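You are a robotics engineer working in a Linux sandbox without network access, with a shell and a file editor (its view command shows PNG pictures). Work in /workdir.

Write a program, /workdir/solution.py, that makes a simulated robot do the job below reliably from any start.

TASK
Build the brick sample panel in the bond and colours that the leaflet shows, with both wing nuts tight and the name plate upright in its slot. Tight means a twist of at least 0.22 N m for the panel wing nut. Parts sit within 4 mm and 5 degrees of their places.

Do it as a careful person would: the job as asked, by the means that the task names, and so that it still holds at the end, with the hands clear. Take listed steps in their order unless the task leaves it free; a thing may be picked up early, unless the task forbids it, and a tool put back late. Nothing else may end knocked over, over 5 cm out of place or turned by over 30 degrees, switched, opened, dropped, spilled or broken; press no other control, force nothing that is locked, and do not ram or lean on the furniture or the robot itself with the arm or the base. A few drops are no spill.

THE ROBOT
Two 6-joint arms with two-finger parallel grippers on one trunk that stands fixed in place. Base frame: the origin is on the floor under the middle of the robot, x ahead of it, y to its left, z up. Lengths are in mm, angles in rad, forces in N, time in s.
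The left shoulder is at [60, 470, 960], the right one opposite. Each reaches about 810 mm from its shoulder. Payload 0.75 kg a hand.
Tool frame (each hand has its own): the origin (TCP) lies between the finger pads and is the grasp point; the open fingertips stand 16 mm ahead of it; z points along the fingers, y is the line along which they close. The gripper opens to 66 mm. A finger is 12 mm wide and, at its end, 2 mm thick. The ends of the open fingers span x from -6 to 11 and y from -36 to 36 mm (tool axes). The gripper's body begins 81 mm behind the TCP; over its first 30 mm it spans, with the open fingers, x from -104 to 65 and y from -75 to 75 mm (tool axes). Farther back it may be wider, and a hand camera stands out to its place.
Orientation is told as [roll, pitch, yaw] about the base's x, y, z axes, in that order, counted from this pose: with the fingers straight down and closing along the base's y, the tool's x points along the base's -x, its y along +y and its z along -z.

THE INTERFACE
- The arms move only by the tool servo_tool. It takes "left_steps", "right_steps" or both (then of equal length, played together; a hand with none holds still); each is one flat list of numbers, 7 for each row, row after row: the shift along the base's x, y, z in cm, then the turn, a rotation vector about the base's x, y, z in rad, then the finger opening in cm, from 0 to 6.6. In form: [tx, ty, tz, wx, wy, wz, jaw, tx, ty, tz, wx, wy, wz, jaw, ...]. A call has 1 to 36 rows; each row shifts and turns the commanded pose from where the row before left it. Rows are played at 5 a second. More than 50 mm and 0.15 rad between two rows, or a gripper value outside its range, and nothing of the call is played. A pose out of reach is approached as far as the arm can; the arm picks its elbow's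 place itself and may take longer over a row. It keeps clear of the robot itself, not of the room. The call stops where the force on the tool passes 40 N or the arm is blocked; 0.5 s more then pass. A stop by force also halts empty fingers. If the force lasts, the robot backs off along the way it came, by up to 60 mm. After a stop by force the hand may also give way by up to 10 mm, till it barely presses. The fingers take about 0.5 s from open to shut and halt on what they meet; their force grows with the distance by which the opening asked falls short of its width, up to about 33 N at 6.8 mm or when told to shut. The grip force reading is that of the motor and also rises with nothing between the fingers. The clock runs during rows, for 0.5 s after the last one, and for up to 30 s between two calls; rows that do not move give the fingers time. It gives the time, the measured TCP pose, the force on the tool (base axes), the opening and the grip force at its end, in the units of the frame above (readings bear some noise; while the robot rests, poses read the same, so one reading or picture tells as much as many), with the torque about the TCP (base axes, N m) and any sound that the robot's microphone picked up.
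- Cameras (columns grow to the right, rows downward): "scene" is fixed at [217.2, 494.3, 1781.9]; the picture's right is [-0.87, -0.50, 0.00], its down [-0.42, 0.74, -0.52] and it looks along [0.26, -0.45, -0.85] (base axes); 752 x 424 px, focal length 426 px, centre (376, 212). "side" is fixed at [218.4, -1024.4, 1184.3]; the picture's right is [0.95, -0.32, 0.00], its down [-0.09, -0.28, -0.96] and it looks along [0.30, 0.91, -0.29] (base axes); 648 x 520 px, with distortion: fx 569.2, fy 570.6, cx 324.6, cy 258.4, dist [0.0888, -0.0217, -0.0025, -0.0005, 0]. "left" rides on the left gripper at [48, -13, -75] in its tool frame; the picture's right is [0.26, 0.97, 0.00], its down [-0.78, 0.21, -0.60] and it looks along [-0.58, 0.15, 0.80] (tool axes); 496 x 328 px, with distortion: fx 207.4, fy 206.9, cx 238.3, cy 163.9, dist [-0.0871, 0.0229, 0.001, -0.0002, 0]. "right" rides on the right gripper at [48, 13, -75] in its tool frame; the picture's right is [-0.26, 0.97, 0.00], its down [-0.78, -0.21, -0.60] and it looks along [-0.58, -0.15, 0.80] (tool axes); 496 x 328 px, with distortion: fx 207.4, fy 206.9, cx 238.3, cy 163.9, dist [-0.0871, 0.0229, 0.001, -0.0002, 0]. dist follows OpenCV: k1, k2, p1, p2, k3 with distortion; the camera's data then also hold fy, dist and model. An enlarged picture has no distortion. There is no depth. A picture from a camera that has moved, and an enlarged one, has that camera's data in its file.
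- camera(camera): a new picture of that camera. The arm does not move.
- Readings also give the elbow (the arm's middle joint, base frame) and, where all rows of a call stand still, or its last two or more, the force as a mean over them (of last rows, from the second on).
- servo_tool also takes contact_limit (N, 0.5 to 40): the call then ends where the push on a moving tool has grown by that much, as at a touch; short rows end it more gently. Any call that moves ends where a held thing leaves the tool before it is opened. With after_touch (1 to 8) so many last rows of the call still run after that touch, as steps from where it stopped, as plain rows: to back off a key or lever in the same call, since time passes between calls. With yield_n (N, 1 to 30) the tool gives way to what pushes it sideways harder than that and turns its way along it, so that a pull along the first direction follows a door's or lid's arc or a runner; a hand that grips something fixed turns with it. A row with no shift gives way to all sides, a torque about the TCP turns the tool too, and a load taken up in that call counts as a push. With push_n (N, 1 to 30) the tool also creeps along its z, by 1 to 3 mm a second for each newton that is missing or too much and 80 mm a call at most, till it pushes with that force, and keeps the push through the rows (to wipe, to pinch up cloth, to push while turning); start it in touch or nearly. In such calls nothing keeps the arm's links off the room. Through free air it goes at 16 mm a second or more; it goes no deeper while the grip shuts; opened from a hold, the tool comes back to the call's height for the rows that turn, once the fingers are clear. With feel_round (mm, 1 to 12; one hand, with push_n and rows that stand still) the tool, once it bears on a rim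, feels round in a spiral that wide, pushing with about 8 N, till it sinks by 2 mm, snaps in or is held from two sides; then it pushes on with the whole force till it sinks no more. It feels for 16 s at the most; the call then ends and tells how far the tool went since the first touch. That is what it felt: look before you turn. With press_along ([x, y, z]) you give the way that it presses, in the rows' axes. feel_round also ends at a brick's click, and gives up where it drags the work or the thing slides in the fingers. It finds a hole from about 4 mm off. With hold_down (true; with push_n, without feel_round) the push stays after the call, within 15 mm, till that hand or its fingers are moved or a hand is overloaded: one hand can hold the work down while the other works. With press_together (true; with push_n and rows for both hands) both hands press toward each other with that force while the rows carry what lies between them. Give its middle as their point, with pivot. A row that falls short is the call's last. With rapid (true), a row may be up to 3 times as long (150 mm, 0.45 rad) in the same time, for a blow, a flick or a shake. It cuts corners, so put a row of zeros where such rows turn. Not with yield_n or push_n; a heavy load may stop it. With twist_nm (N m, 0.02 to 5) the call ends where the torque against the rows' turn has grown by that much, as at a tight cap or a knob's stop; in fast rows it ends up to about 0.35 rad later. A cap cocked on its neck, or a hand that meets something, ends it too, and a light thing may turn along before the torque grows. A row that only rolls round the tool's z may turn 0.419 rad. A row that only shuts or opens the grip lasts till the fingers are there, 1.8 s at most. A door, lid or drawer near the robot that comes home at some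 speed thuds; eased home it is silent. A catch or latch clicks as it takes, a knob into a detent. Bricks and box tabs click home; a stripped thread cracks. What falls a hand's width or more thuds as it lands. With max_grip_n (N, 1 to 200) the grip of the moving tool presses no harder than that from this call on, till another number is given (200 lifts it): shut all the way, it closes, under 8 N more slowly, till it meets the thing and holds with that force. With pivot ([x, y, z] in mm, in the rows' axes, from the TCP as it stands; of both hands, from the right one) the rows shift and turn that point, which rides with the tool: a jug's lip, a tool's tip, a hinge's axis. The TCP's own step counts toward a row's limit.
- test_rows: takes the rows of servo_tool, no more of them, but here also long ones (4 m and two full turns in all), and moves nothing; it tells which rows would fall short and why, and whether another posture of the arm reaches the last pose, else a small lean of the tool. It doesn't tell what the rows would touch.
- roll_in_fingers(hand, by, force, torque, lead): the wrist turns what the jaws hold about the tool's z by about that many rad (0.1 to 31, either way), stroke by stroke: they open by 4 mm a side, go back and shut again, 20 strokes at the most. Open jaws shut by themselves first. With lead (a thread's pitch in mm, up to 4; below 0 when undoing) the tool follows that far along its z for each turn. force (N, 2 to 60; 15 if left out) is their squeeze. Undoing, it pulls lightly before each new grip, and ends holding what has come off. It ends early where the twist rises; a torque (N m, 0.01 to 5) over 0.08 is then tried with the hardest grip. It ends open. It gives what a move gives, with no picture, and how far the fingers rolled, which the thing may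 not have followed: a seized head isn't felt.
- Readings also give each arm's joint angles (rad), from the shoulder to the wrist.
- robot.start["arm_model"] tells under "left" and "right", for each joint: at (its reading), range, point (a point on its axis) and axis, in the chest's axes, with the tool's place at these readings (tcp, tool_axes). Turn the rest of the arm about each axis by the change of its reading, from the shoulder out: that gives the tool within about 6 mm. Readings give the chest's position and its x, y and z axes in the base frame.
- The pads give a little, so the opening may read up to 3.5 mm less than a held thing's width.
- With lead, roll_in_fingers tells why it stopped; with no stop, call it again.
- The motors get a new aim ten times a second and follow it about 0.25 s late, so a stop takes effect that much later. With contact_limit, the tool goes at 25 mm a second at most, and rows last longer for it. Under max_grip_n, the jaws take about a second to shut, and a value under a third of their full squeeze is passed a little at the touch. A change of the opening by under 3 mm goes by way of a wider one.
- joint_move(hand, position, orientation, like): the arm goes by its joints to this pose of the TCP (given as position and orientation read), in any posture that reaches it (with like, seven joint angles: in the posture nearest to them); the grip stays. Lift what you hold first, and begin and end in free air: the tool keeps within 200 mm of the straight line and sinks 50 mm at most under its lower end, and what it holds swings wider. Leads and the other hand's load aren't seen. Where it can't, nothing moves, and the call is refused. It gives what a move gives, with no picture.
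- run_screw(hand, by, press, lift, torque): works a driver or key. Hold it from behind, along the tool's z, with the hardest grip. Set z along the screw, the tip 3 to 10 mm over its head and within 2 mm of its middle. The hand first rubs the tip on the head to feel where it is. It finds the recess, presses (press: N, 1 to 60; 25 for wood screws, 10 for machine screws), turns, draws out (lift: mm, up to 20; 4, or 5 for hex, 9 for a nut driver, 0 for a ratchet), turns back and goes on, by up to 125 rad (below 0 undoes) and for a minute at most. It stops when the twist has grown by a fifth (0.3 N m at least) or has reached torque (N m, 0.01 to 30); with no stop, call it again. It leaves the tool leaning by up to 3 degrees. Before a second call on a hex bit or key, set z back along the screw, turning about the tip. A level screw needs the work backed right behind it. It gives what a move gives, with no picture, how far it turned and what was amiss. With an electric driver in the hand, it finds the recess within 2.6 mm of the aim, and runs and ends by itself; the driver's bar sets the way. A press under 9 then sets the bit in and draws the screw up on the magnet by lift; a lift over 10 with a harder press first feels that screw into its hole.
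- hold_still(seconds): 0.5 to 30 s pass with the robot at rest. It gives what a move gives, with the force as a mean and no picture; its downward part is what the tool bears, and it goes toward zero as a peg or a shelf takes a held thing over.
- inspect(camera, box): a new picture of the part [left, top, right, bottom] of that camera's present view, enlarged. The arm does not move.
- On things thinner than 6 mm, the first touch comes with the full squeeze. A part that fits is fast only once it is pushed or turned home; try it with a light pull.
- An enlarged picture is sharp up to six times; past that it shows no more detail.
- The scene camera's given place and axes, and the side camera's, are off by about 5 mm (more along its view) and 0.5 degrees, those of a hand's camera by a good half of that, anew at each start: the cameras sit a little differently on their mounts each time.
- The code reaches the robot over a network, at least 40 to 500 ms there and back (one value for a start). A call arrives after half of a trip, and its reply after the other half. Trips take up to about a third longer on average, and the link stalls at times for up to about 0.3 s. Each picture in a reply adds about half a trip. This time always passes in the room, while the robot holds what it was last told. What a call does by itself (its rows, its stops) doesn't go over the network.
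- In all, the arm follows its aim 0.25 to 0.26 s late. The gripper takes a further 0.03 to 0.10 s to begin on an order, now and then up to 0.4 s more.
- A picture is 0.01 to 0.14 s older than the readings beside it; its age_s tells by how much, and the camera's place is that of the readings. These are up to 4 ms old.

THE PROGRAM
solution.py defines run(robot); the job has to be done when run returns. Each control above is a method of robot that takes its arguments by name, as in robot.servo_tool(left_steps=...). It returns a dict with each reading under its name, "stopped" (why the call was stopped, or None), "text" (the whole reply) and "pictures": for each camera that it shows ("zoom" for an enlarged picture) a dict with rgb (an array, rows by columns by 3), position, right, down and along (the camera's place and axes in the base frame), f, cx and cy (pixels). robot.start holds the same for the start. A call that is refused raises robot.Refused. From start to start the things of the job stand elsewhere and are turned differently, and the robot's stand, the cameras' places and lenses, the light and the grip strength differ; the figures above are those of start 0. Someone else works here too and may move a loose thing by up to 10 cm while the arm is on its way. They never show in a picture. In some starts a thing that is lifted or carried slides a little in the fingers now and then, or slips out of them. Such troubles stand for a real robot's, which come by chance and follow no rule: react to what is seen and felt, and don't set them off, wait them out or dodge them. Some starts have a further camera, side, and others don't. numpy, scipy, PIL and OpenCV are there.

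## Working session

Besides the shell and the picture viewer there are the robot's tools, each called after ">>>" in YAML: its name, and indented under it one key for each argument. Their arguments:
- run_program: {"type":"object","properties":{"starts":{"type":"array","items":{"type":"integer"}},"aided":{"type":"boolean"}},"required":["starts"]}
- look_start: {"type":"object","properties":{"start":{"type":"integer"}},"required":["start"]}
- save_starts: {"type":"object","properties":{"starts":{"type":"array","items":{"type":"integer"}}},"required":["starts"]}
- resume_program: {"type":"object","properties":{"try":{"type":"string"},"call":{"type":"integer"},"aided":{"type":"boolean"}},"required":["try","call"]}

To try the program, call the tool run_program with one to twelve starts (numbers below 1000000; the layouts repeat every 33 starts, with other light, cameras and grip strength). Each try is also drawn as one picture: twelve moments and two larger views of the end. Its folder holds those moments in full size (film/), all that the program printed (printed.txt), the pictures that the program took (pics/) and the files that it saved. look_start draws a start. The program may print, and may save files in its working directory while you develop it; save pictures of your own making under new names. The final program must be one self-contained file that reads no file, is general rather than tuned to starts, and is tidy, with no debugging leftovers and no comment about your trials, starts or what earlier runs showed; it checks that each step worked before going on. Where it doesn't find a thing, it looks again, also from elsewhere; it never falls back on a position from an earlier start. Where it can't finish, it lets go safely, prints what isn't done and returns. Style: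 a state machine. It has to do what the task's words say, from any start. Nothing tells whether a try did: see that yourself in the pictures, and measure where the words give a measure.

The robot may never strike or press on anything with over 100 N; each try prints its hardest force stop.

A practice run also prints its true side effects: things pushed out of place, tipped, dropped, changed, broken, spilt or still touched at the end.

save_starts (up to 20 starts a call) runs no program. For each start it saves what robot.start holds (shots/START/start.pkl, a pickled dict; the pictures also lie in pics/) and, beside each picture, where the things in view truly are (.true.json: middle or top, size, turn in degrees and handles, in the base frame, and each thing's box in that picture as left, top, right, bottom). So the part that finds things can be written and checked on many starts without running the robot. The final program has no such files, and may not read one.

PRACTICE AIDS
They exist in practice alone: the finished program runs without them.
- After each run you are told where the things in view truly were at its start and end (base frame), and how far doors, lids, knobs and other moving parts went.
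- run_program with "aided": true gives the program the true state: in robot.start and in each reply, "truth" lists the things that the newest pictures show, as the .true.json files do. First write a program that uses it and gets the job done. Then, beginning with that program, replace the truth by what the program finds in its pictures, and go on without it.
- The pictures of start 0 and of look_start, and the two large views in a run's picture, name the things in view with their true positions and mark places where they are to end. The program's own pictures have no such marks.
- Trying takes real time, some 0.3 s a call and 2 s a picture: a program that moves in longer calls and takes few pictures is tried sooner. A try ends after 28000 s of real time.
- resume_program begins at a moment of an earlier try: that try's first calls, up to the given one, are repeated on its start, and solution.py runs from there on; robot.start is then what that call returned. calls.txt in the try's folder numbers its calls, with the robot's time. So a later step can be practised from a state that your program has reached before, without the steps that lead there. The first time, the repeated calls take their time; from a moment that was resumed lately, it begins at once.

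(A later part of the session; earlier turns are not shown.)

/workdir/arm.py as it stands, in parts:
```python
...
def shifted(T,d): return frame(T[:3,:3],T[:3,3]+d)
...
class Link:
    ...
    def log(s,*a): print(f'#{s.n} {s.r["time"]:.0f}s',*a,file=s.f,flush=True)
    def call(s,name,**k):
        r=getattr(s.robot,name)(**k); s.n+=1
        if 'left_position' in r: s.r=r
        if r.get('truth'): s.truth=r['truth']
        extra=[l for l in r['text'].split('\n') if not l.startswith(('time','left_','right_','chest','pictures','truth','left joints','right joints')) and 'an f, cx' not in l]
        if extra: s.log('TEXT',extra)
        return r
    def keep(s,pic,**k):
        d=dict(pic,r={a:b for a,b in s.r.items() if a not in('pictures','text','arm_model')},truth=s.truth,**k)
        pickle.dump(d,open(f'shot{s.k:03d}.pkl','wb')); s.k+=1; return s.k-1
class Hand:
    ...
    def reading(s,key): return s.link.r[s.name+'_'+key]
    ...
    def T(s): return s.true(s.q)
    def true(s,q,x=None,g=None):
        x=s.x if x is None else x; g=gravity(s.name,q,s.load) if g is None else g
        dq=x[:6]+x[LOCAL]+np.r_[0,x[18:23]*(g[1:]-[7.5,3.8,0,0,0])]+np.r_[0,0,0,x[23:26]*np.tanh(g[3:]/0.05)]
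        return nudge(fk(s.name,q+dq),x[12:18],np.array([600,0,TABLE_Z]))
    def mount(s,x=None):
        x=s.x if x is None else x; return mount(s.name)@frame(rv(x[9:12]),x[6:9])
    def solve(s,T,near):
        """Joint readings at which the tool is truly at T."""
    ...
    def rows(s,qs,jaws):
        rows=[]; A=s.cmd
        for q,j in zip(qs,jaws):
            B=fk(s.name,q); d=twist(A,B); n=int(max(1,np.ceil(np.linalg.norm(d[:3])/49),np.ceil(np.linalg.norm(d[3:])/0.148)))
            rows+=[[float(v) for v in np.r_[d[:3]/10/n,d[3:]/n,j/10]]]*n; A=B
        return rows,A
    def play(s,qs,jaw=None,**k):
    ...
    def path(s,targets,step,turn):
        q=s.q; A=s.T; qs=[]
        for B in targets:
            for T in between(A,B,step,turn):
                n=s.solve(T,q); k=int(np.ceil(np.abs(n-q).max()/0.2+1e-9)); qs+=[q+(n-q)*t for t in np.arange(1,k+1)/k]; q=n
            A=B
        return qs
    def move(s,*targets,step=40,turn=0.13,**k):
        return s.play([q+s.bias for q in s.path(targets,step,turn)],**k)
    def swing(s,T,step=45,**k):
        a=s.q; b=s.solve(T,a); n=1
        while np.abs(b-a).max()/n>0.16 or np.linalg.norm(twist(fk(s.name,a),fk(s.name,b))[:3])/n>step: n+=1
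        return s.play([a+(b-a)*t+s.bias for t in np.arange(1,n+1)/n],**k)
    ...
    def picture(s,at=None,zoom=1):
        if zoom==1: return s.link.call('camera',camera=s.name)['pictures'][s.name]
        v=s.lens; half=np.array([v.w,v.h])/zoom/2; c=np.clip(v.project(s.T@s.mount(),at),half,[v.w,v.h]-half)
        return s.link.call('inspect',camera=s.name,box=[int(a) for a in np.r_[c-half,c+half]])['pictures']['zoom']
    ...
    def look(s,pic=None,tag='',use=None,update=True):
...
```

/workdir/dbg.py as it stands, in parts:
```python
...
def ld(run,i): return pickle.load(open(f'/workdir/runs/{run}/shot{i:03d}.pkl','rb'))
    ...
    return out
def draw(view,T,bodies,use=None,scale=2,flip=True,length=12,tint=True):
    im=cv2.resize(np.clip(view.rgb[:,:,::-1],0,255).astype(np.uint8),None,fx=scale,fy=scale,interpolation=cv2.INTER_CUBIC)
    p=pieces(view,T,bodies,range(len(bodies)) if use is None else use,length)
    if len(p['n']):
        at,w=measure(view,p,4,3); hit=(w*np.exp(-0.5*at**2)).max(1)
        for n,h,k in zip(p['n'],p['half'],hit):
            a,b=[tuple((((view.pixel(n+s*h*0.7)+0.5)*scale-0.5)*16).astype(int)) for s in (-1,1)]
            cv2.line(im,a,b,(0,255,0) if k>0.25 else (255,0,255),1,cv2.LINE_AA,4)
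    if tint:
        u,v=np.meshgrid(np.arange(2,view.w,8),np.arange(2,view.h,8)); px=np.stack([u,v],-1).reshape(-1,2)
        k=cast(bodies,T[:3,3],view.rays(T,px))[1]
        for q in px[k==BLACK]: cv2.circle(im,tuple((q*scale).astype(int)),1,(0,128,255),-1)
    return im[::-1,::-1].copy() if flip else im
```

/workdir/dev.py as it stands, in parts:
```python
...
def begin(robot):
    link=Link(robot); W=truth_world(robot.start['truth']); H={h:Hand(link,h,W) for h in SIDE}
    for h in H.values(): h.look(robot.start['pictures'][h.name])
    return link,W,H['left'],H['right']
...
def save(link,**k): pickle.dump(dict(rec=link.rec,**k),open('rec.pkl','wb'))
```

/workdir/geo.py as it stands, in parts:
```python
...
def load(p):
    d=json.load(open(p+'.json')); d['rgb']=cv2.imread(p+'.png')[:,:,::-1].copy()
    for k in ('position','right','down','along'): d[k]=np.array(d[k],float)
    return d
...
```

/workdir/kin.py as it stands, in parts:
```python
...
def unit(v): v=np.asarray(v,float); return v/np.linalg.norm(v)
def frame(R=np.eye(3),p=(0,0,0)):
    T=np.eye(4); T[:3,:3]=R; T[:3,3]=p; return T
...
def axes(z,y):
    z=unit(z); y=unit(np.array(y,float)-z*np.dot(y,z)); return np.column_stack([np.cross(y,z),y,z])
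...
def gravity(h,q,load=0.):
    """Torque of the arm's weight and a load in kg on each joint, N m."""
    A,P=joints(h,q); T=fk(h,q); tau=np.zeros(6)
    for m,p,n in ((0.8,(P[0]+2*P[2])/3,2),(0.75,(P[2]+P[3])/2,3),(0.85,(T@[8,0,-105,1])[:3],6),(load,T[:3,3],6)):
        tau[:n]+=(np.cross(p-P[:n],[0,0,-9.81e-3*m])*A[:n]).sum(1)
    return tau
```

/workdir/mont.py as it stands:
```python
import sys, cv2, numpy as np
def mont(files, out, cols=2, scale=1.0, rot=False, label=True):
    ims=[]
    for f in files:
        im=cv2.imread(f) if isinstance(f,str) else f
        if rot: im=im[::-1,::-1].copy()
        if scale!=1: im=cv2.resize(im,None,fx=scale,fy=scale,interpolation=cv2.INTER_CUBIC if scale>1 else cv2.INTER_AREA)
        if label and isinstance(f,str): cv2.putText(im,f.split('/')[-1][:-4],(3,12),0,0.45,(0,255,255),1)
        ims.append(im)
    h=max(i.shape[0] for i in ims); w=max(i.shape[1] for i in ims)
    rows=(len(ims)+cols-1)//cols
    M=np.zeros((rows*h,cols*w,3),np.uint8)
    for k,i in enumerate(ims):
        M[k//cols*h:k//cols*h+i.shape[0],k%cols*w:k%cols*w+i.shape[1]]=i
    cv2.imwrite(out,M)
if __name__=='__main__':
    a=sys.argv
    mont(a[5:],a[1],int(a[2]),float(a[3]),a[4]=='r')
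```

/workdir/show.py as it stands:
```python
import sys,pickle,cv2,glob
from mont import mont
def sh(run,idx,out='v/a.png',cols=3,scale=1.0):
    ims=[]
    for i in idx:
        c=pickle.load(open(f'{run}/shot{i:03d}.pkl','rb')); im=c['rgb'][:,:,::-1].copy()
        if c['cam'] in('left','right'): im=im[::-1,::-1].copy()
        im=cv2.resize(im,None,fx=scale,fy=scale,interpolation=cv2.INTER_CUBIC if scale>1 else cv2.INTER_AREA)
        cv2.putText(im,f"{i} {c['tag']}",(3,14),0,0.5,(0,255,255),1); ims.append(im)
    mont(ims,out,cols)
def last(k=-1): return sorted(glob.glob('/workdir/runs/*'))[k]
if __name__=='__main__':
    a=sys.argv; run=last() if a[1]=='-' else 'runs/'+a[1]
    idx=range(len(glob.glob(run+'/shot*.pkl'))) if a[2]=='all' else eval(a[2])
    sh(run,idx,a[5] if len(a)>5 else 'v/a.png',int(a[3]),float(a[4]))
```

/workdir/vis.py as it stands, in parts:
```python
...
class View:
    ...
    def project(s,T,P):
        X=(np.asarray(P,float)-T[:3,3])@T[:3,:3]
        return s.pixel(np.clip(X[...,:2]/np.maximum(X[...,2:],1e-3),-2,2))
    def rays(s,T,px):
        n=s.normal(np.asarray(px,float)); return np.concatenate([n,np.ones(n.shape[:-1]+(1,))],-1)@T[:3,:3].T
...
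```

View /workdir/v/a.png

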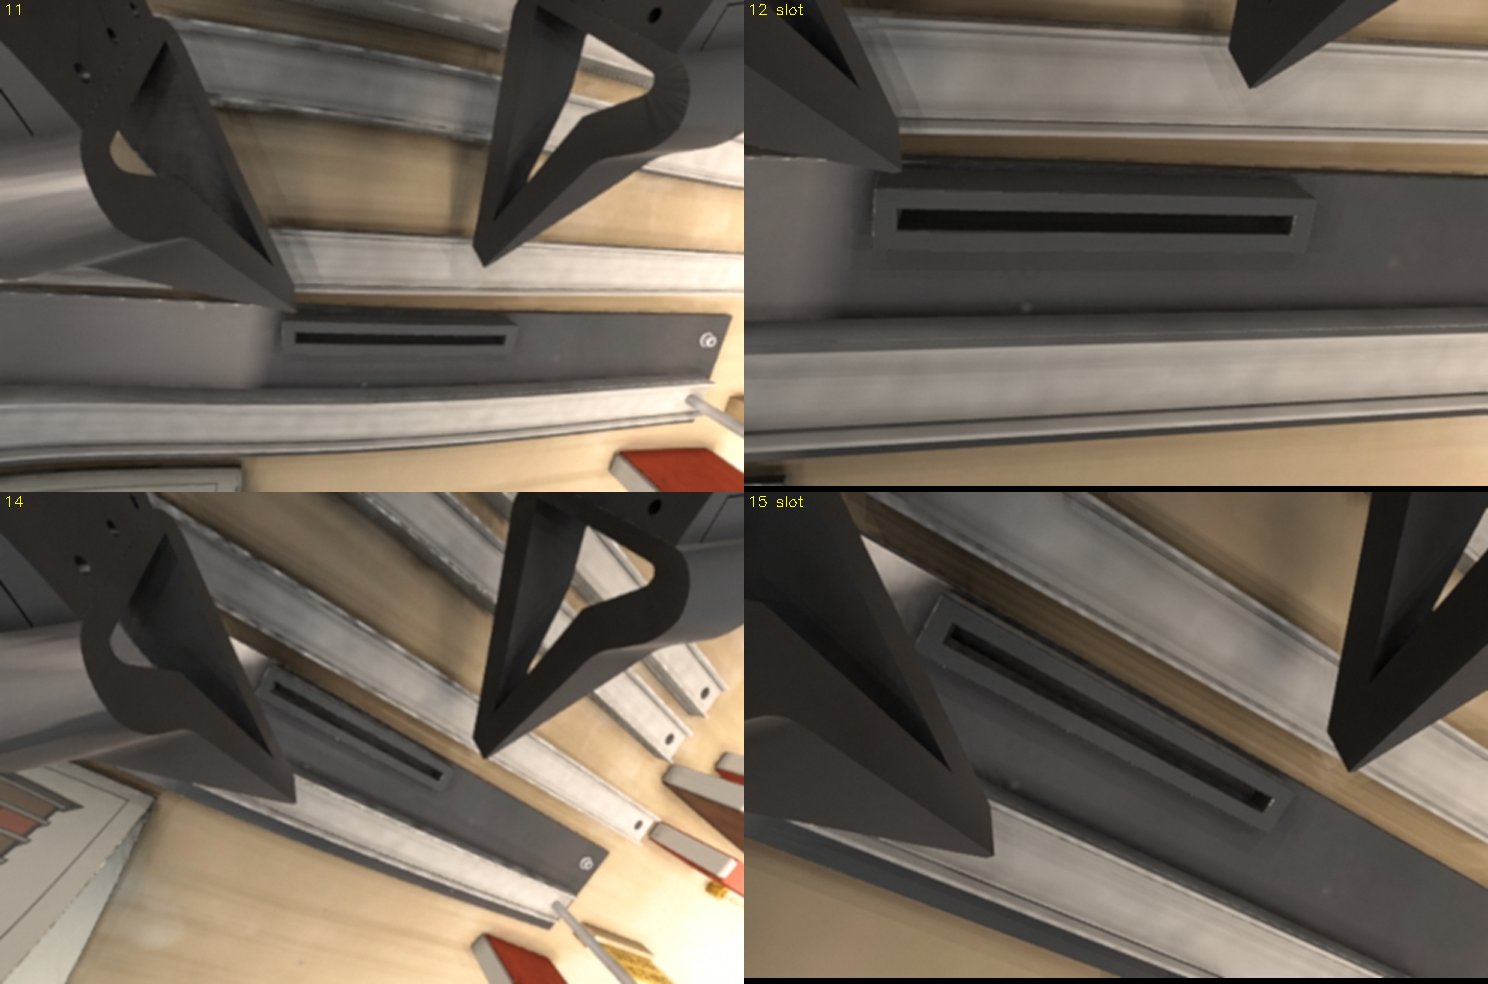

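```bash
cd /workdir && sed -i "/c\['cam'\] in('left','right')/d" show.py && sed -i 's/flip=True/flip=False/' dbg.py && python3 - <<'E'
from dev import *
from dbg import *
run='009_start2'
def ray(i,u,v):
    c=ld(run,i); V=View(c); T=c['T']; px=np.array([V.w-1-((u+.5)/1.5-.5),V.h-1-((v+.5)/1.5-.5)]); return T[:3,3],unit(V.rays(T,px))
def tri(rs):
    A=sum(np.eye(3)-np.outer(d,d) for o,d in rs); b=sum((np.eye(3)-np.outer(d,d))@o for o,d in rs); P=np.linalg.solve(A,b)
    return P-[620,-10,740],[round(float(np.linalg.norm(np.cross(P-o,d))),2) for o,d in rs]
for a,b in (((897,208),(954,623)),((897,230),(941,641)),((1298,215),(1275,795)),((1293,235),(1262,816)),((874,190),(948,594)),((873,248),(917,645)),((1317,198),(1298,788)),((1303,252),(1268,838))):
    print(tri([ray(12,a[0]-744,a[1]),ray(15,b[0]-744,b[1]-492)]))
ims=[]
for i,j in ((5,4),(9,8)):
    c=ld(run,i); T=ld(run,j)['T']; V=View(c); im=cv2.resize(np.clip(c['rgb'][:,:,::-1]*1.8,0,255).astype(np.uint8),None,fx=1.5,fy=1.5)
    print(V.told[:3,3],(inv(T)@V.told)[:3,3],V.f)
    for P in ([4,20,16],[4,-20,16],[-104,0,-95],[0,75,-81],[0,-75,-81],[48,13,-75],[0,20,-60],[0,-20,-60],[0,60,-45],[0,-60,-45]):
        p=(V.project(V.told,(T@np.r_[P,1])[:3])*1.5).astype(int); cv2.circle(im,tuple(p),2,(0,255,255),-1); cv2.putText(im,str(P),tuple(p),0,0.4,(0,255,0))
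    ims.append(im[:600])
cv2.imwrite('v/a.png',np.hstack(ims))
E
```

```text
(array([-50.6 , -51.33,  15.69]), [0.87, 0.87])
(array([-45.06, -51.49,  15.8 ]), [0.39, 0.39])
(array([-52.08,  50.81,  18.27]), [0.11, 0.11])
(array([-43.72,  53.86,  13.76]), [0.09, 0.09])
(array([-56.6 , -55.84,  19.1 ]), [1.32, 1.32])
(array([-41.95, -56.01,  18.49]), [0.76, 0.76])
(array([-57.31,  55.44,  18.75]), [0.46, 0.46])
(array([-38.18,  59.45,  13.25]), [0.89, 0.89])
[-407.  1066.8 1321.2] [1220.93 1199.3  -252.46] [3458.9 3458.9]
[-407.  1066.8 1321.2] [-1201.03  1229.51  -236.86] [3458.9 3458.9]
```

View /workdir/v/a.png

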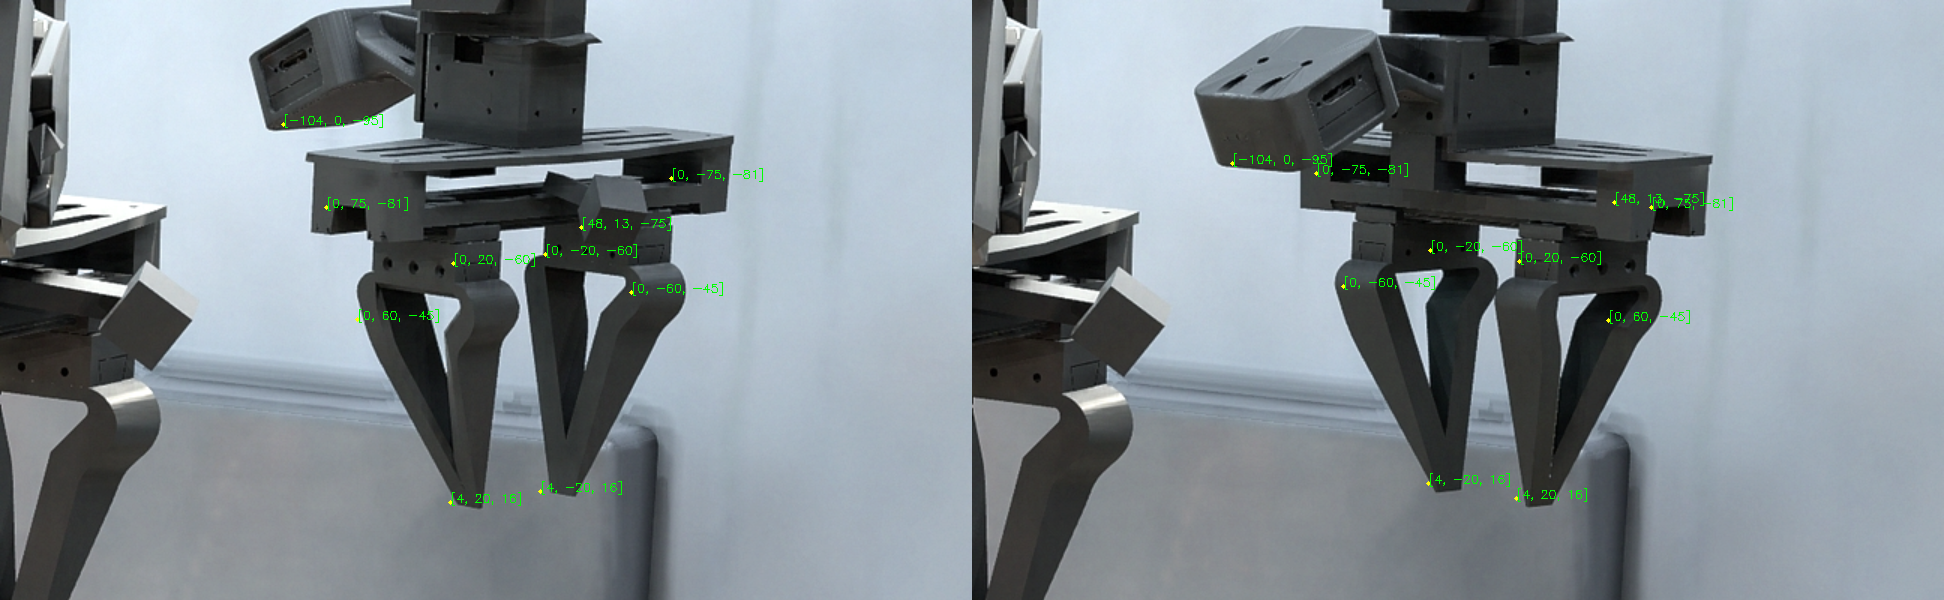

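```bash
cd /workdir && cat > solution.py <<'E'
import sys; sys.path.insert(0,'/workdir')
from dev import *
def run(robot):
    link,W,L,R=begin(robot)
    try: test(link,W,L,R)
    finally: save(link)
def toward(h,P,az,lean,dist):
    z=np.array([np.cos(az)*np.sin(lean),np.sin(az)*np.sin(lean),-np.cos(lean)])
    return frame(axes(z,[-np.sin(az),np.cos(az),0]),np.array(P)-dist*z)
def zoom(h,P,z,tag):
    pic=h.picture(np.array(P,float),z); h.link.log('zoom',h.link.keep(pic,cam=h.name,tag=tag,T=h.T@h.mount()),tag)
def test(link,W,L,R):
    B=W[0].T[:3,3]
    N=[t for t in link.robot.start['truth'] if 'nut' in t['name']][0]['centre']
    for h,az,ln,P,d,tag in ((R,-0.2,0.2,np.array(N),80,'nut'),(R,0.9,0.55,np.array(N),70,'nut'),(L,0.0,0.3,B+[20,335,15],110,'holder'),(L,-1.1,0.5,B+[20,350,15],110,'holder')):
        T=toward(h,P,az,ln,d)
        h.swing(shifted(T,[-20,0,90])); h.look(); h.move(T); h.look(); zoom(h,P,2.2 if tag!='nut' else 4,tag)
    L.move(shifted(L.T,[0,0,100])); R.move(shifted(R.T,[0,0,100]))
    L.swing(toward(L,B+[0,100,130],-0.6,0.9,30)); R.swing(toward(R,B+[-60,-100,230],0.9,1.5,30))
    rng=np.random.default_rng(1)
    for h in (L,R):
        h.look(); q0=h.q
        for i in range(30):
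            q=ik(h.name,h.cmd,h.q); h.play([q+rng.standard_normal(6)*rng.choice([0.008,0.02])*[0.6,0.7,1,1.5,1.5,1.5]+(q0-q)*0.3+[0,-0.004,0,0,0,0]])
E
```

```text
(no output)
```

>>> run_program:
  starts: [2]
  aided: true

```text
start 2: the program ran to its end; ended at 92 s after 86 calls; force stops 2, the hardest at 46 N; side effects: none; picture: runs/010_start2/film.png
truly, at the start (base frame, mm): brick slip middle [352.0, 398.0, 768.0], turned -87.0 degrees; brick slip middle [416.0, -374.0, 768.0], turned -92.0 degrees; joint rail middle [338.0, 28.0, 746.0], turned -91.0 degrees; half brick slip middle [525.0, 315.0, 768.0], turned -90.0 degrees; brick slip middle [338.0, -399.0, 768.0], turned -90.0 degrees; half brick slip middle [686.0, 216.0, 768.0], turned -94.0 degrees; joint rail middle [419.0, -7.0, 746.0], turned -91.0 degrees; brick slip middle [481.0, 333.0, 768.0], turned -91.0 degrees; brick slip middle [477.0, -387.0, 768.0], turned -93.0 degrees; joint rail middle [464.0, -10.0, 746.0], turned -90.0 degrees; half brick slip middle [538.0, -305.0, 768.0], turned -96.0 degrees; brick slip middle [443.0, 384.0, 768.0], turned -91.0 degrees; half brick slip middle [600.0, -342.0, 768.0], turned -78.0 degrees; joint rail middle [536.0, 22.0, 746.0], turned -88.0 degrees; name plate middle [640.0, 325.0, 768.0], turned -90.0 degrees; panel wing nut middle [608.0, -483.0, 751.0], turned -102.0 degrees
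truly, at the end (base frame, mm): brick slip middle [352.0, 398.0, 768.0], turned -87.0 degrees; brick slip middle [416.0, -374.0, 768.0], turned -92.0 degrees; joint rail middle [338.0, 28.0, 746.0], turned -91.0 degrees; half brick slip middle [525.0, 315.0, 768.0], turned -90.0 degrees; brick slip middle [338.0, -399.0, 768.0], turned -90.0 degrees; half brick slip middle [686.0, 216.0, 768.0], turned -94.0 degrees; joint rail middle [419.0, -7.0, 746.0], turned -91.0 degrees; brick slip middle [481.0, 333.0, 768.0], turned -91.0 degrees; brick slip middle [477.0, -387.0, 768.0], turned -93.0 degrees; joint rail middle [464.0, -10.0, 746.0], turned -90.0 degrees; half brick slip middle [538.0, -305.0, 768.0], turned -96.0 degrees; brick slip middle [443.0, 384.0, 768.0], turned -91.0 degrees; half brick slip middle [600.0, -342.0, 768.0], turned -78.0 degrees; joint rail middle [536.0, 22.0, 746.0], turned -88.0 degrees; name plate middle [640.0, 325.0, 768.0], turned -90.0 degrees; panel wing nut middle [608.0, -483.0, 751.0], turned -102.0 degrees
```

```bash
cd /workdir && ./lg TEXT; python3 show.py - "[4,7,10,13]" 2 1.5
```

```text
/workdir/runs/010_start2
#0 0s look 0 left  0.57 398 d [-2.8 -2.5  5.1] [-1.17 -1.29 -0.16]
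#0 0s look 1 right  0.52 492 d [-7.1  2.9  3.5] [-0.63 -0.97  2.78]
#2 4s look 2 right  0.5 33 d [-3.2 -4.3 -1.6] [-0.34  0.18  0.19]
#4 6s look 3 right  0.4 44 d [ 0.4 -0.  -0.6] [-0.01  0.15  0.  ]
#5 6s zoom 4 nut
#7 10s look 5 right  0.44 135 d [ 0.2 -4.4 -1.7] [-0.75 -0.35 -0.34]
#9 12s look 6 right  0.46 30 d [ 0.4 -0.9 -0.9] [-0.06  0.04 -0.2 ]
#10 12s zoom 7 nut
#12 16s look 8 left  0.58 124 d [-2.4  4.6 -0.3] [ 0.61 -0.18 -0.3 ]
#14 18s look 9 left  0.49 113 d [-0.4  0.3 -2. ] [-0.07  0.12  0.07]
#15 18s zoom 10 holder
#17 21s look 11 left  0.48 239 d [ 1.8 -0.8 -0.3] [ 0.01 -0.14  0.22]
#19 23s look 12 left  0.47 177 d [-0.3 -0.  -1.3] [-0.02  0.13  0.06]
#20 23s zoom 13 holder
#23 29s RESYNC left stopped in row 7 (left hand): the force on the tool passed its limit at 40 N (the readings are from after the stop); the commanded pose is now the measured one [ -27.32 -129.48   -2.76   -0.
#24 32s RESYNC right stopped in row 14 (right hand): the force on the tool passed its limit at 46 N (the readings are from after the stop); the commanded pose is now the measured one [-32.37  78.01  33.11   0.0
#25 32s look 14 left  0.52 174 d [-0.3  0.2 -0.6] [ 0.06  0.09 -0.01]
#56 62s look 15 right  0.37 56 d [ 0.8 -1.6 -1.6] [-0.26  0.1  -0.3 ]
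```

View /workdir/v/a.png

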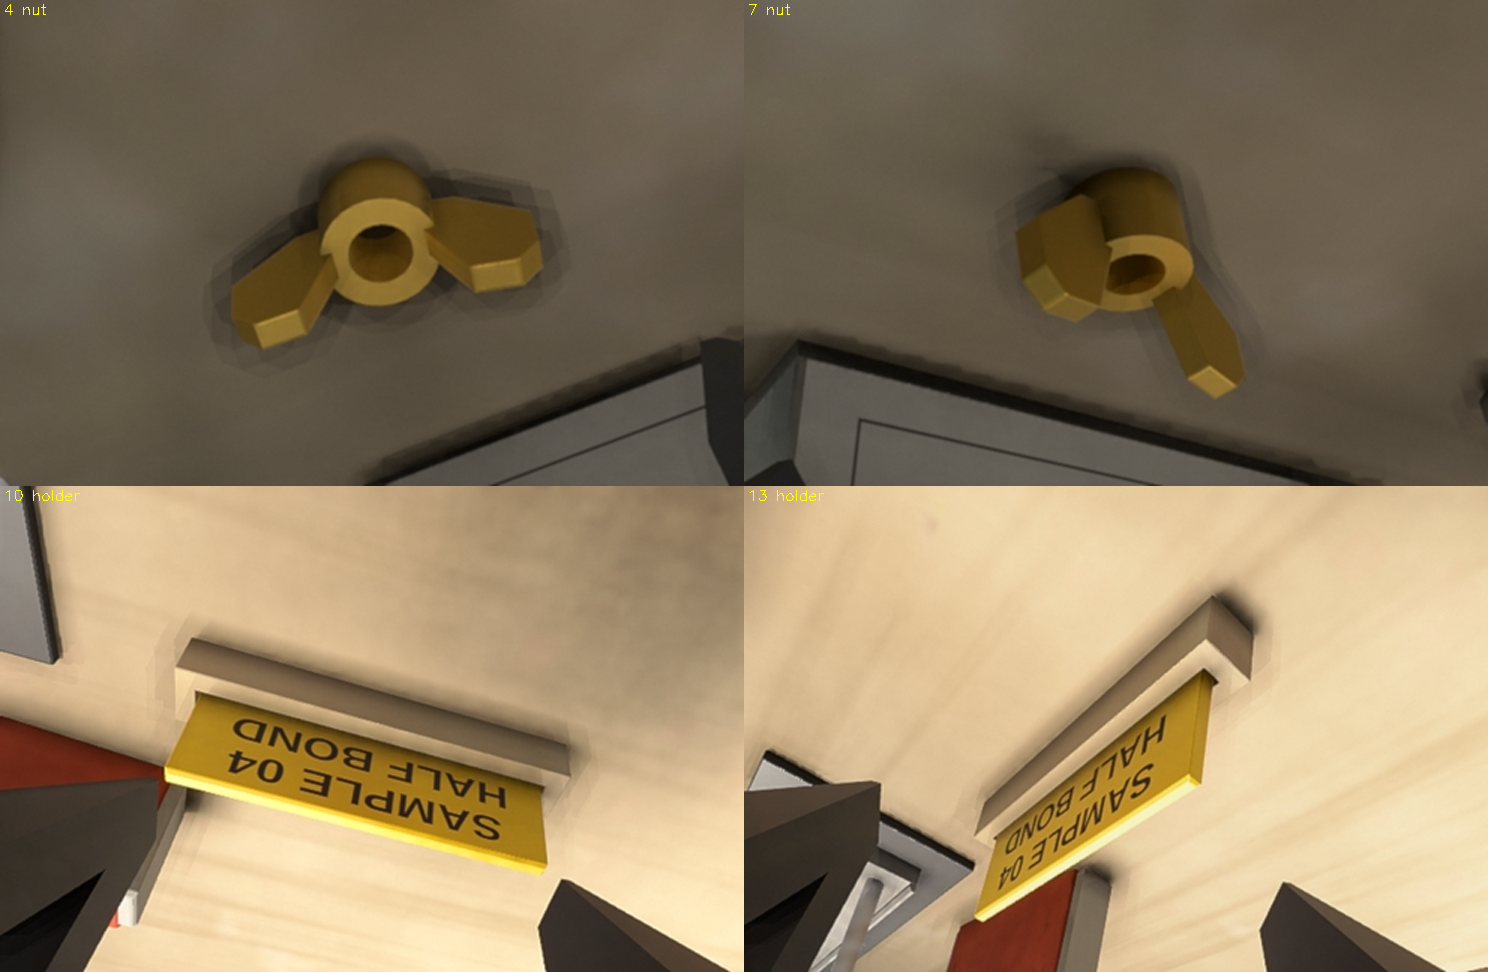

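```bash
cd /workdir && python3 - <<'E'
from dev import *
from dbg import *
from scipy.optimize import least_squares
run='010_start2'
def V(i): c=ld(run,i); return View(c),c['T']
pp=lambda u,v:np.array([(u+.5)/1.5-.5,(v+.5)/1.5-.5])
# points: (wing sign, vertex id, face sign)
obs4=[((1,0,1),(432,197)),((1,1,1),(531,208)),((1,2,1),(541,237)),((1,3,1),(520,259)),((1,4,1),(471,265)),((1,5,1),(428,232)),((1,3,-1),(524,284)),((1,4,-1),(475,291)),((1,2,-1),(543,264)),
((-1,0,1),(321,231)),((-1,1,1),(232,290)),((-1,2,1),(232,312)),((-1,3,1),(254,324)),((-1,4,1),(302,308)),((-1,5,1),(334,254)),((-1,3,-1),(264,348)),((-1,4,-1),(307,333))]
obs7=[((1,3,1),(1237,383)),((1,4,1),(1213,366)),((1,3,-1),(1216,398)),((1,4,-1),(1190,380)),((-1,3,1),(1024,277)),((-1,4,1),(1047,263)),((-1,4,-1),(1073,293)),((-1,3,-1),(1050,308))]
obs7=[((1,3,1),(1237,383)),((1,4,1),(1213,366)),((1,3,-1),(1216,398)),((1,4,-1),(1190,380))]
v4,T4=V(4); v7,T7=V(7)
def res(x):
    N=frame(rz(x[2]),[x[0],x[1],740]); pr=x[4:16].reshape(6,2); r=[]
    for v,T,obs,du,sh in ((v4,T4,obs4,0,0),(v7,T7,obs7,744,1)):
        T=shifted(T,x[16:19]*sh)
        for (s,k,f),p in obs: r+=list(v.project(T,(N@[-f*x[3],-s*pr[k,0]*-1,pr[k,1],1])[:3])-pp(p[0]-du,p[1]))
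    r+=list(v4.project(T4,(N@[0,0,x[19],1])[:3])-pp(381,252)); r+=list(v7.project(shifted(T7,x[16:19]),(N@[0,0,x[19],1])[:3])-pp(1137-744,273))
    return np.r_[r,x[16:19]/1.0,(pr[3,1]-23)*10,(pr[4,1]-23)*10,(x[4:16]-x0[4:16])*0.1]
x0=np.array([608,-483,-0.2,2,7,3,19,12,20,18,17,23,11,23,7,12,0,0,0,12.])
s=least_squares(res,x0); print(s.x,np.abs(s.fun).max())
N=np.r_[s.x[:2],740+s.x[19]]; d=np.linalg.norm(N-T4[:3,3]); print('hub top dia',118/1.5/v4.f[0]*d,'bore',65/1.5/v4.f[0]*d,'bottom',113/1.5/v4.f[0]*(d+10))
import json
for t in json.load(open('shots/2/pics/000_scene.true.json')) if 0 else []: print(t)
import glob; f=glob.glob('shots/2/**/*scene*.true.json',recursive=True)[0]; J=json.load(open(f)); 
for t in (J if isinstance(J,list) else J.get('things',J)):
    if 'nut' in t['name'] or 'plate' in t['name'] or t['centre'][0]<345: print(t)
E
python3 - <<'E'
import sys; sys.path.insert(0,'/workdir')
from dev import *
rec=pickle.load(open('/workdir/runs/010_start2/rec.pkl','rb'))['rec']
for h in SIDE:
    R=[r for r in rec if r[0]==h][-30:]
    print(h,R[0][3],gravity(h,R[0][3]))
    for j in range(6):
        a=np.array([[r[3][j]-r[1][j],r[3][j]-r[2][j]] for r in R])*1000
        a=a[np.argsort(a[:,0])]
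        print(j,' '.join(f'{x:.0f}:{y:.0f}' for x,y in a))
E
```

```text
[ 607.78 -482.52   -0.2     1.92    7.83    4.61   20.12   13.68   20.     19.98   16.97   23.17   10.93   22.85    6.31   12.13   -0.7    -1.48   -1.49   11.47] 1.9412951166243033
hub top dia 16.283381397285556 bore 8.969659244267469 bottom 16.549293072192697
{'name': 'joint rail', 'centre': [338.0, 28.0, 746.0], 'size': [445.0, 27.0, 13.0], 'yaw': -91.0, 'tilt': 0, 'foot_top_z': [740.0, 753.0], 'box': [353, 213, 454, 313]}
{'name': 'brick slip', 'centre': [338.0, -399.0, 768.0], 'size': [203.0, 20.0, 57.0], 'yaw': -90.0, 'tilt': 0, 'foot_top_z': [740.0, 797.0], 'box': [478, 123, 522, 177]}
{'name': 'name plate', 'centre': [640.0, 325.0, 768.0], 'size': [100.0, 4.0, 46.0], 'yaw': -90.0, 'tilt': 0, 'foot_top_z': [745.0, 791.0], 'box': [236, 240, 269, 272]}
{'name': 'panel wing nut', 'centre': [608.0, -483.0, 751.0], 'size': [40.0, 16.0, 23.0], 'yaw': -102.0, 'tilt': 0, 'foot_top_z': [740.0, 763.0], 'box': [439, 92, 449, 101]}
left [ 0.33  0.67  1.26  0.27  0.68 -0.54] [ 0.    8.6   3.73 -0.1   0.33  0.  ]
0 -13:1 -7:-6 -7:-9 -6:2 -5:2 -5:1 -3:-14 -3:3 -2:1 -2:-7 -2:2 -2:-10 -1:-9 -1:-3 0:-2 0:-2 0:-3 0:-10 0:-17 0:-1 1:-9 1:-2 2:-4 2:-4 2:-23 3:-2 4:-3 4:-5 6:-8 24:-2
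1 -3:12 -2:1 -2:24 -2:-1 -2:5 -2:6 -2:6 0:13 0:4 0:22 0:18 0:13 0:9 0:11 0:-0 0:1 0:2 0:6 0:8 0:12 0:16 0:10 0:11 0:6 0:7 0:23 2:8 2:22 2:16 2:11
2 -26:11 -21:2 -14:-7 -13:5 -4:-7 -2:5 -1:1 0:-7 0:6 0:-3 0:-17 0:-11 0:-9 0:-7 0:-7 0:-6 0:2 0:12 0:-10 0:-5 1:-8 2:-13 2:-14 3:-16 6:-15 9:-11 11:-9 14:-11 14:-14 19:-16
3 -28:8 -19:4 -18:-0 -18:6 -18:9 -18:-1 -12:7 -11:11 -11:-6 -8:2 -7:7 -5:-3 -3:-1 -3:2 0:0 0:3 0:-5 0:-2 0:-3 4:-12 5:4 10:1 11:-1 14:-17 14:7 22:-5 23:5 25:-12 31:0 39:1
4 -39:3 -37:12 -30:9 -28:33 -16:12 -14:6 -14:4 -12:9 -12:15 -9:8 -4:9 -2:4 -2:7 1:7 2:-6 2:15 2:2 2:12 4:14 4:2 5:-2 6:-2 7:9 9:-3 19:6 21:8 22:-2 23:3 23:-2 46:-1
5 -47:-20 -43:-2 -39:1 -38:-43 -32:-1 -17:19 -11:5 -10:-12 -9:-14 -9:18 -7:-15 -6:1 -3:-12 -2:-9 4:-6 5:4 9:3 12:10 13:-7 13:-3 14:-42 15:3 16:-2 16:-1 17:-5 17:-3 20:-5 22:-4 29:-27 42:-0
right [ 0.23  0.55  1.83  2.21  0.89 -2.45] [ 0.    7.45  3.1  -0.34 -0.64 -0.01]
0 -17:-1 -14:3 -11:1 -10:-7 -7:2 -7:-1 -5:-16 -4:-12 -2:-15 -2:-12 -2:2 0:1 0:2 0:-4 0:3 0:6 2:-10 2:-4 2:-5 2:-11 2:-5 4:-3 5:-22 5:-5 7:-5 8:-3 9:-12 10:-2 10:-4 14:-2
1 -2:19 -2:23 -2:30 -1:15 0:22 0:2 0:16 0:8 0:12 0:20 0:9 0:5 0:24 0:27 0:18 0:19 0:8 0:19 0:15 0:20 0:19 0:22 0:30 0:20 0:18 0:15 0:8 0:19 2:2 5:2
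2 -28:-7 -12:-5 -9:0 -5:-6 -2:-16 -2:-3 -2:-4 0:-3 0:-13 0:-6 0:-14 0:-20 0:-5 0:-16 0:-16 0:-6 0:-8 0:-17 0:-7 2:-10 2:-24 2:-25 2:-19 3:-22 3:-21 5:-18 5:-17 11:-17 16:-21 19:-15
3 -46:0 -33:-4 -14:4 -13:-5 -13:4 -12:1 -10:-1 -10:1 -7:-5 -7:4 -7:-0 -3:-5 -3:-8 -2:-6 -2:12 2:-7 2:2 3:-1 4:-6 5:-4 5:-12 5:-1 7:-13 12:-13 14:-9 16:-17 19:-4 19:-9 30:-2 39:4
4 -40:5 -31:10 -23:11 -11:10 -7:16 -5:12 -5:11 -4:12 -4:8 -3:7 -1:15 0:15 0:2 0:4 0:5 0:2 2:8 3:6 4:5 5:-1 8:-1 9:3 10:4 10:0 11:5 12:4 13:8 14:-5 30:-3 40:3
5 -51:7 -49:4 -30:5 -23:6 -21:4 -19:1 -18:-2 -17:9 -15:-2 -10:6 -10:-5 -9:1 -5:0 -1:-4 0:2 0:1 3:-4 5:2 5:2 7:7 7:-8 12:-10 15:-19 16:-2 21:-2 23:-1 26:-1 42:-14 43:-2 56:-3
```

```bash
cd /workdir && cat > solution.py <<'E'
import sys; sys.path.insert(0,'/workdir')
from dev import *
def run(robot):
    link,W,L,R=begin(robot)
    try: test(link,W,L,R)
    finally: save(link)
def toward(h,P,az,lean,dist):
    z=np.array([np.cos(az)*np.sin(lean),np.sin(az)*np.sin(lean),-np.cos(lean)])
    return frame(axes(z,[-np.sin(az),np.cos(az),0]),np.array(P)-dist*z)
def both(link,H,qs,n=1):
    k={}
    for h,q in zip(H,qs):
        rows,h.cmd=h.rows([q],[66]); k[h.name+'_steps']=sum(rows,[])+[0,0,0,0,0,0,6.6]*(n-1)
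    q0=[h.q for h in H]; r=link.call('servo_tool',**k)
    for h,q,a in zip(H,qs,q0): link.rec.append((h.name,a,q,h.q,h.reading('force'),h.reading('wrist_torque'),0,n,r['stopped']))
def test(link,W,L,R):
    L.swing(toward(L,[690,330,900],-0.9,0.75,0)); R.swing(toward(R,[400,-400,900],0.5,0.1,0)); link.rec=[]
    H=(L,R); q0=[ik(h.name,h.cmd,h.q) for h in H]
    for s in np.r_[np.arange(1,9),np.arange(7,-9,-1),np.arange(-7,5)]*0.003:
        both(link,H,[q+s*np.array([.6,1.3,1.3,1,1,1]) for q in q0])
    for s in (-3,4,-3,4,-8,8,-8,8,-20,20,-20,20):
        both(link,H,[q+s*0.005*np.array([.5,.5,1,1,1,1]) for q in q0]); both(link,H,[q+s*0.005*np.array([.5,.5,1,1,1,1]) for q in q0])
E
```

```text
(no output)
```

>>> run_program:
  starts: [2]
  aided: true

```text
start 2: the program crashed; ended at 60 s after 55 calls; force stops 0; side effects: none; picture: runs/011_start2/film.png
truly, at the start (base frame, mm): brick slip middle [352.0, 398.0, 768.0], turned -87.0 degrees; brick slip middle [416.0, -374.0, 768.0], turned -92.0 degrees; joint rail middle [338.0, 28.0, 746.0], turned -91.0 degrees; half brick slip middle [525.0, 315.0, 768.0], turned -90.0 degrees; brick slip middle [338.0, -399.0, 768.0], turned -90.0 degrees; half brick slip middle [686.0, 216.0, 768.0], turned -94.0 degrees; joint rail middle [419.0, -7.0, 746.0], turned -91.0 degrees; brick slip middle [481.0, 333.0, 768.0], turned -91.0 degrees; brick slip middle [477.0, -387.0, 768.0], turned -93.0 degrees; joint rail middle [464.0, -10.0, 746.0], turned -90.0 degrees; half brick slip middle [538.0, -305.0, 768.0], turned -96.0 degrees; brick slip middle [443.0, 384.0, 768.0], turned -91.0 degrees; half brick slip middle [600.0, -342.0, 768.0], turned -78.0 degrees; joint rail middle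 [536.0, 22.0, 746.0], turned -88.0 degrees; name plate middle [640.0, 325.0, 768.0], turned -90.0 degrees; panel wing nut middle [608.0, -483.0, 751.0], turned -102.0 degrees
truly, at the end (base frame, mm): brick slip middle [352.0, 398.0, 768.0], turned -87.0 degrees; brick slip middle [416.0, -374.0, 768.0], turned -92.0 degrees; joint rail middle [338.0, 28.0, 746.0], turned -91.0 degrees; half brick slip middle [525.0, 315.0, 768.0], turned -90.0 degrees; brick slip middle [338.0, -399.0, 768.0], turned -90.0 degrees; half brick slip middle [686.0, 216.0, 768.0], turned -94.0 degrees; joint rail middle [419.0, -7.0, 746.0], turned -91.0 degrees; brick slip middle [481.0, 333.0, 768.0], turned -91.0 degrees; brick slip middle [477.0, -387.0, 768.0], turned -93.0 degrees; joint rail middle [464.0, -10.0, 746.0], turned -90.0 degrees; half brick slip middle [538.0, -305.0, 768.0], turned -96.0 degrees; brick slip middle [443.0, 384.0, 768.0], turned -91.0 degrees; half brick slip middle [600.0, -342.0, 768.0], turned -78.0 degrees; joint rail middle [536.0, 22.0, 746.0], turned -88.0 degrees; name plate middle [640.0, 325.0, 768.0], turned -90.0 degrees; panel wing nut middle [608.0, -483.0, 751.0], turned -102.0 degrees
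Traceback (most recent call last):
  File "solution.py", line 5, in run
    try: test(link,W,L,R)
         ~~~~^^^^^^^^^^^^
  File "solution.py", line 22, in test
    both(link,H,[q+s*0.005*np.array([.5,.5,1,1,1,1]) for q in q0]); both(link,H,[q+s*0.005*np.array([.5,.5,1,1,1,1]) for q in q0])
    ~~~~^^^^^^^^^^^^^^^^^^^^^^^^^^^^^^^^^^^^^^^^^^^^^^^^^^^^^^^^^^
  File "solution.py", line 14, in both
    q0=[h.q for h in H]; r=link.call('servo_tool',**k)
                           ~~~~~~~~~^^^^^^^^^^^^^^^^^^
  File "/workdir/arm.py", line 19, in call
    r=getattr(s.robot,name)(**k); s.n+=1
Refused: give rows for one hand, or as many for the one as for the other
```

```bash
cd /workdir && cat > fr.py <<'E'
from dev import *
from show import last
rec=pickle.load(open(last()+'/rec.pkl','rb'))['rec']
for h in SIDE:
    R=[r for r in rec if r[0]==h]
    print(h,R[0][3],gravity(h,R[0][3]),[r[8] for r in R if r[8]])
    for j in range(6):
        e=[(r[3][j]-r[2][j])*1000 for r in R]
        print(j,' '.join(f'{y:.0f}' for y in e[:8]),'|',' '.join(f'{y:.0f}' for y in e[8:24]),'|',' '.join(f'{y:.0f}' for y in e[24:36]),'||',' '.join(f'{y:.0f}' for y in e[36:]))
E
python3 fr.py
```

```text
left [ 0.04  0.83  1.02  0.72  0.94 -1.19] [ 0.    9.22  3.75 -0.37  0.14 -0.  ] []
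0 -10 -11 -11 -11 -11 -11 -11 -9 | -7 -5 -4 -2 -4 -4 -3 -6 -6 -5 -3 -3 -4 -4 -5 -5 | -7 -9 -11 -8 -9 -9 -9 -8 -9 -11 -11 -11 || -5 -5 -9 -9 -7 -8 -7 -7 -9 -9 -3 -3 -7 -7 -5 -5
1 7 12 10 4 2 6 6 3 | 6 12 16 20 24 28 32 36 40 44 41 45 43 45 44 44 | 38 34 30 25 21 18 14 10 7 9 5 9 || 32 32 14 14 32 32 14 14 45 45 7 9 40 40 7 9
2 -14 -18 -18 -17 -5 -9 -13 -8 | -1 1 -5 -3 -8 -7 -5 -4 -6 -7 -4 -12 -10 -13 -9 -8 | -12 -16 -20 -19 -13 -16 -20 -17 -17 -18 -16 -20 || -9 -10 -23 -21 -7 -7 -19 -16 -13 -17 -20 -18 -3 -6 -20 -18
3 2 8 5 6 13 8 5 9 | 14 10 10 11 7 3 8 9 8 11 11 7 8 9 11 10 | 5 9 10 7 6 3 5 4 4 8 10 6 || 5 3 -1 -1 13 13 6 10 10 9 -2 -0 9 5 -2 -0
4 37 38 33 30 27 27 26 23 | 26 29 32 33 35 38 30 33 34 37 37 38 36 37 39 40 | 35 34 31 31 27 34 31 28 27 29 26 32 || 45 45 32 34 41 41 27 27 45 45 25 26 37 37 28 28
5 -4 -2 -3 -4 -9 -0 -5 -8 | -6 -2 3 -1 -5 -0 -6 1 -7 -2 1 4 5 1 -8 -5 | -3 -6 -11 -1 -3 1 -0 1 -1 -4 -5 -6 || 3 3 -0 -0 -0 -2 -4 -4 4 2 4 4 4 4 4 6
right [ 0.15  0.06  2.08  0.08  0.93 -0.34] [ 0.    4.67  3.02 -0.03 -0.01 -0.  ] []
0 -13 -14 -9 -11 -13 -14 -16 -13 | -12 -10 -10 -8 -8 -10 -8 -10 -11 -9 -8 -8 -9 -11 -9 -8 | -9 -11 -11 -13 -12 -13 -13 -13 -13 -15 -13 -13 || -7 -7 -9 -7 -5 -7 -9 -9 -7 -7 -10 -10 -11 -11 -14 -14
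1 2 -2 -6 -10 -12 -10 -14 -13 | -7 -3 0 4 6 7 9 9 10 10 7 10 11 10 7 11 | 7 1 -3 -6 -8 -9 -9 -10 -12 -11 -11 -8 || 11 11 -6 -6 9 6 -11 -11 8 8 -12 -12 10 8 -11 -11
2 -1 -3 -4 -3 -2 -4 -3 -3 | 1 5 7 11 10 8 8 9 7 6 8 7 8 8 7 8 | 5 1 -3 -3 -6 -6 -7 -4 -4 -6 -2 -5 || 6 4 -4 -3 11 11 -3 -1 12 12 -5 -2 9 9 -7 -5
3 17 18 15 17 19 16 18 15 | 18 20 21 21 20 20 21 22 23 23 22 24 23 26 24 23 | 20 17 18 18 17 21 18 20 23 20 20 17 || 27 27 11 11 23 23 16 16 27 25 10 13 29 29 15 15
4 11 10 9 11 8 10 7 9 | 14 17 20 14 17 15 18 19 21 20 15 16 19 18 14 14 | 11 8 10 14 11 12 14 11 10 13 10 13 || 21 21 6 6 19 15 6 8 18 16 7 7 21 19 9 11
5 -24 -27 -14 -19 -26 -27 -25 -24 | -19 -18 -26 -23 -20 -22 -19 -21 -22 -19 -23 -21 -20 -31 -28 -25 | -21 -24 -27 -23 -21 -24 -23 -25 -28 -27 -25 -26 || -17 -17 -22 -18 -17 -25 -25 -18 -21 -21 -14 -14 -26 -26 -21 -21
```

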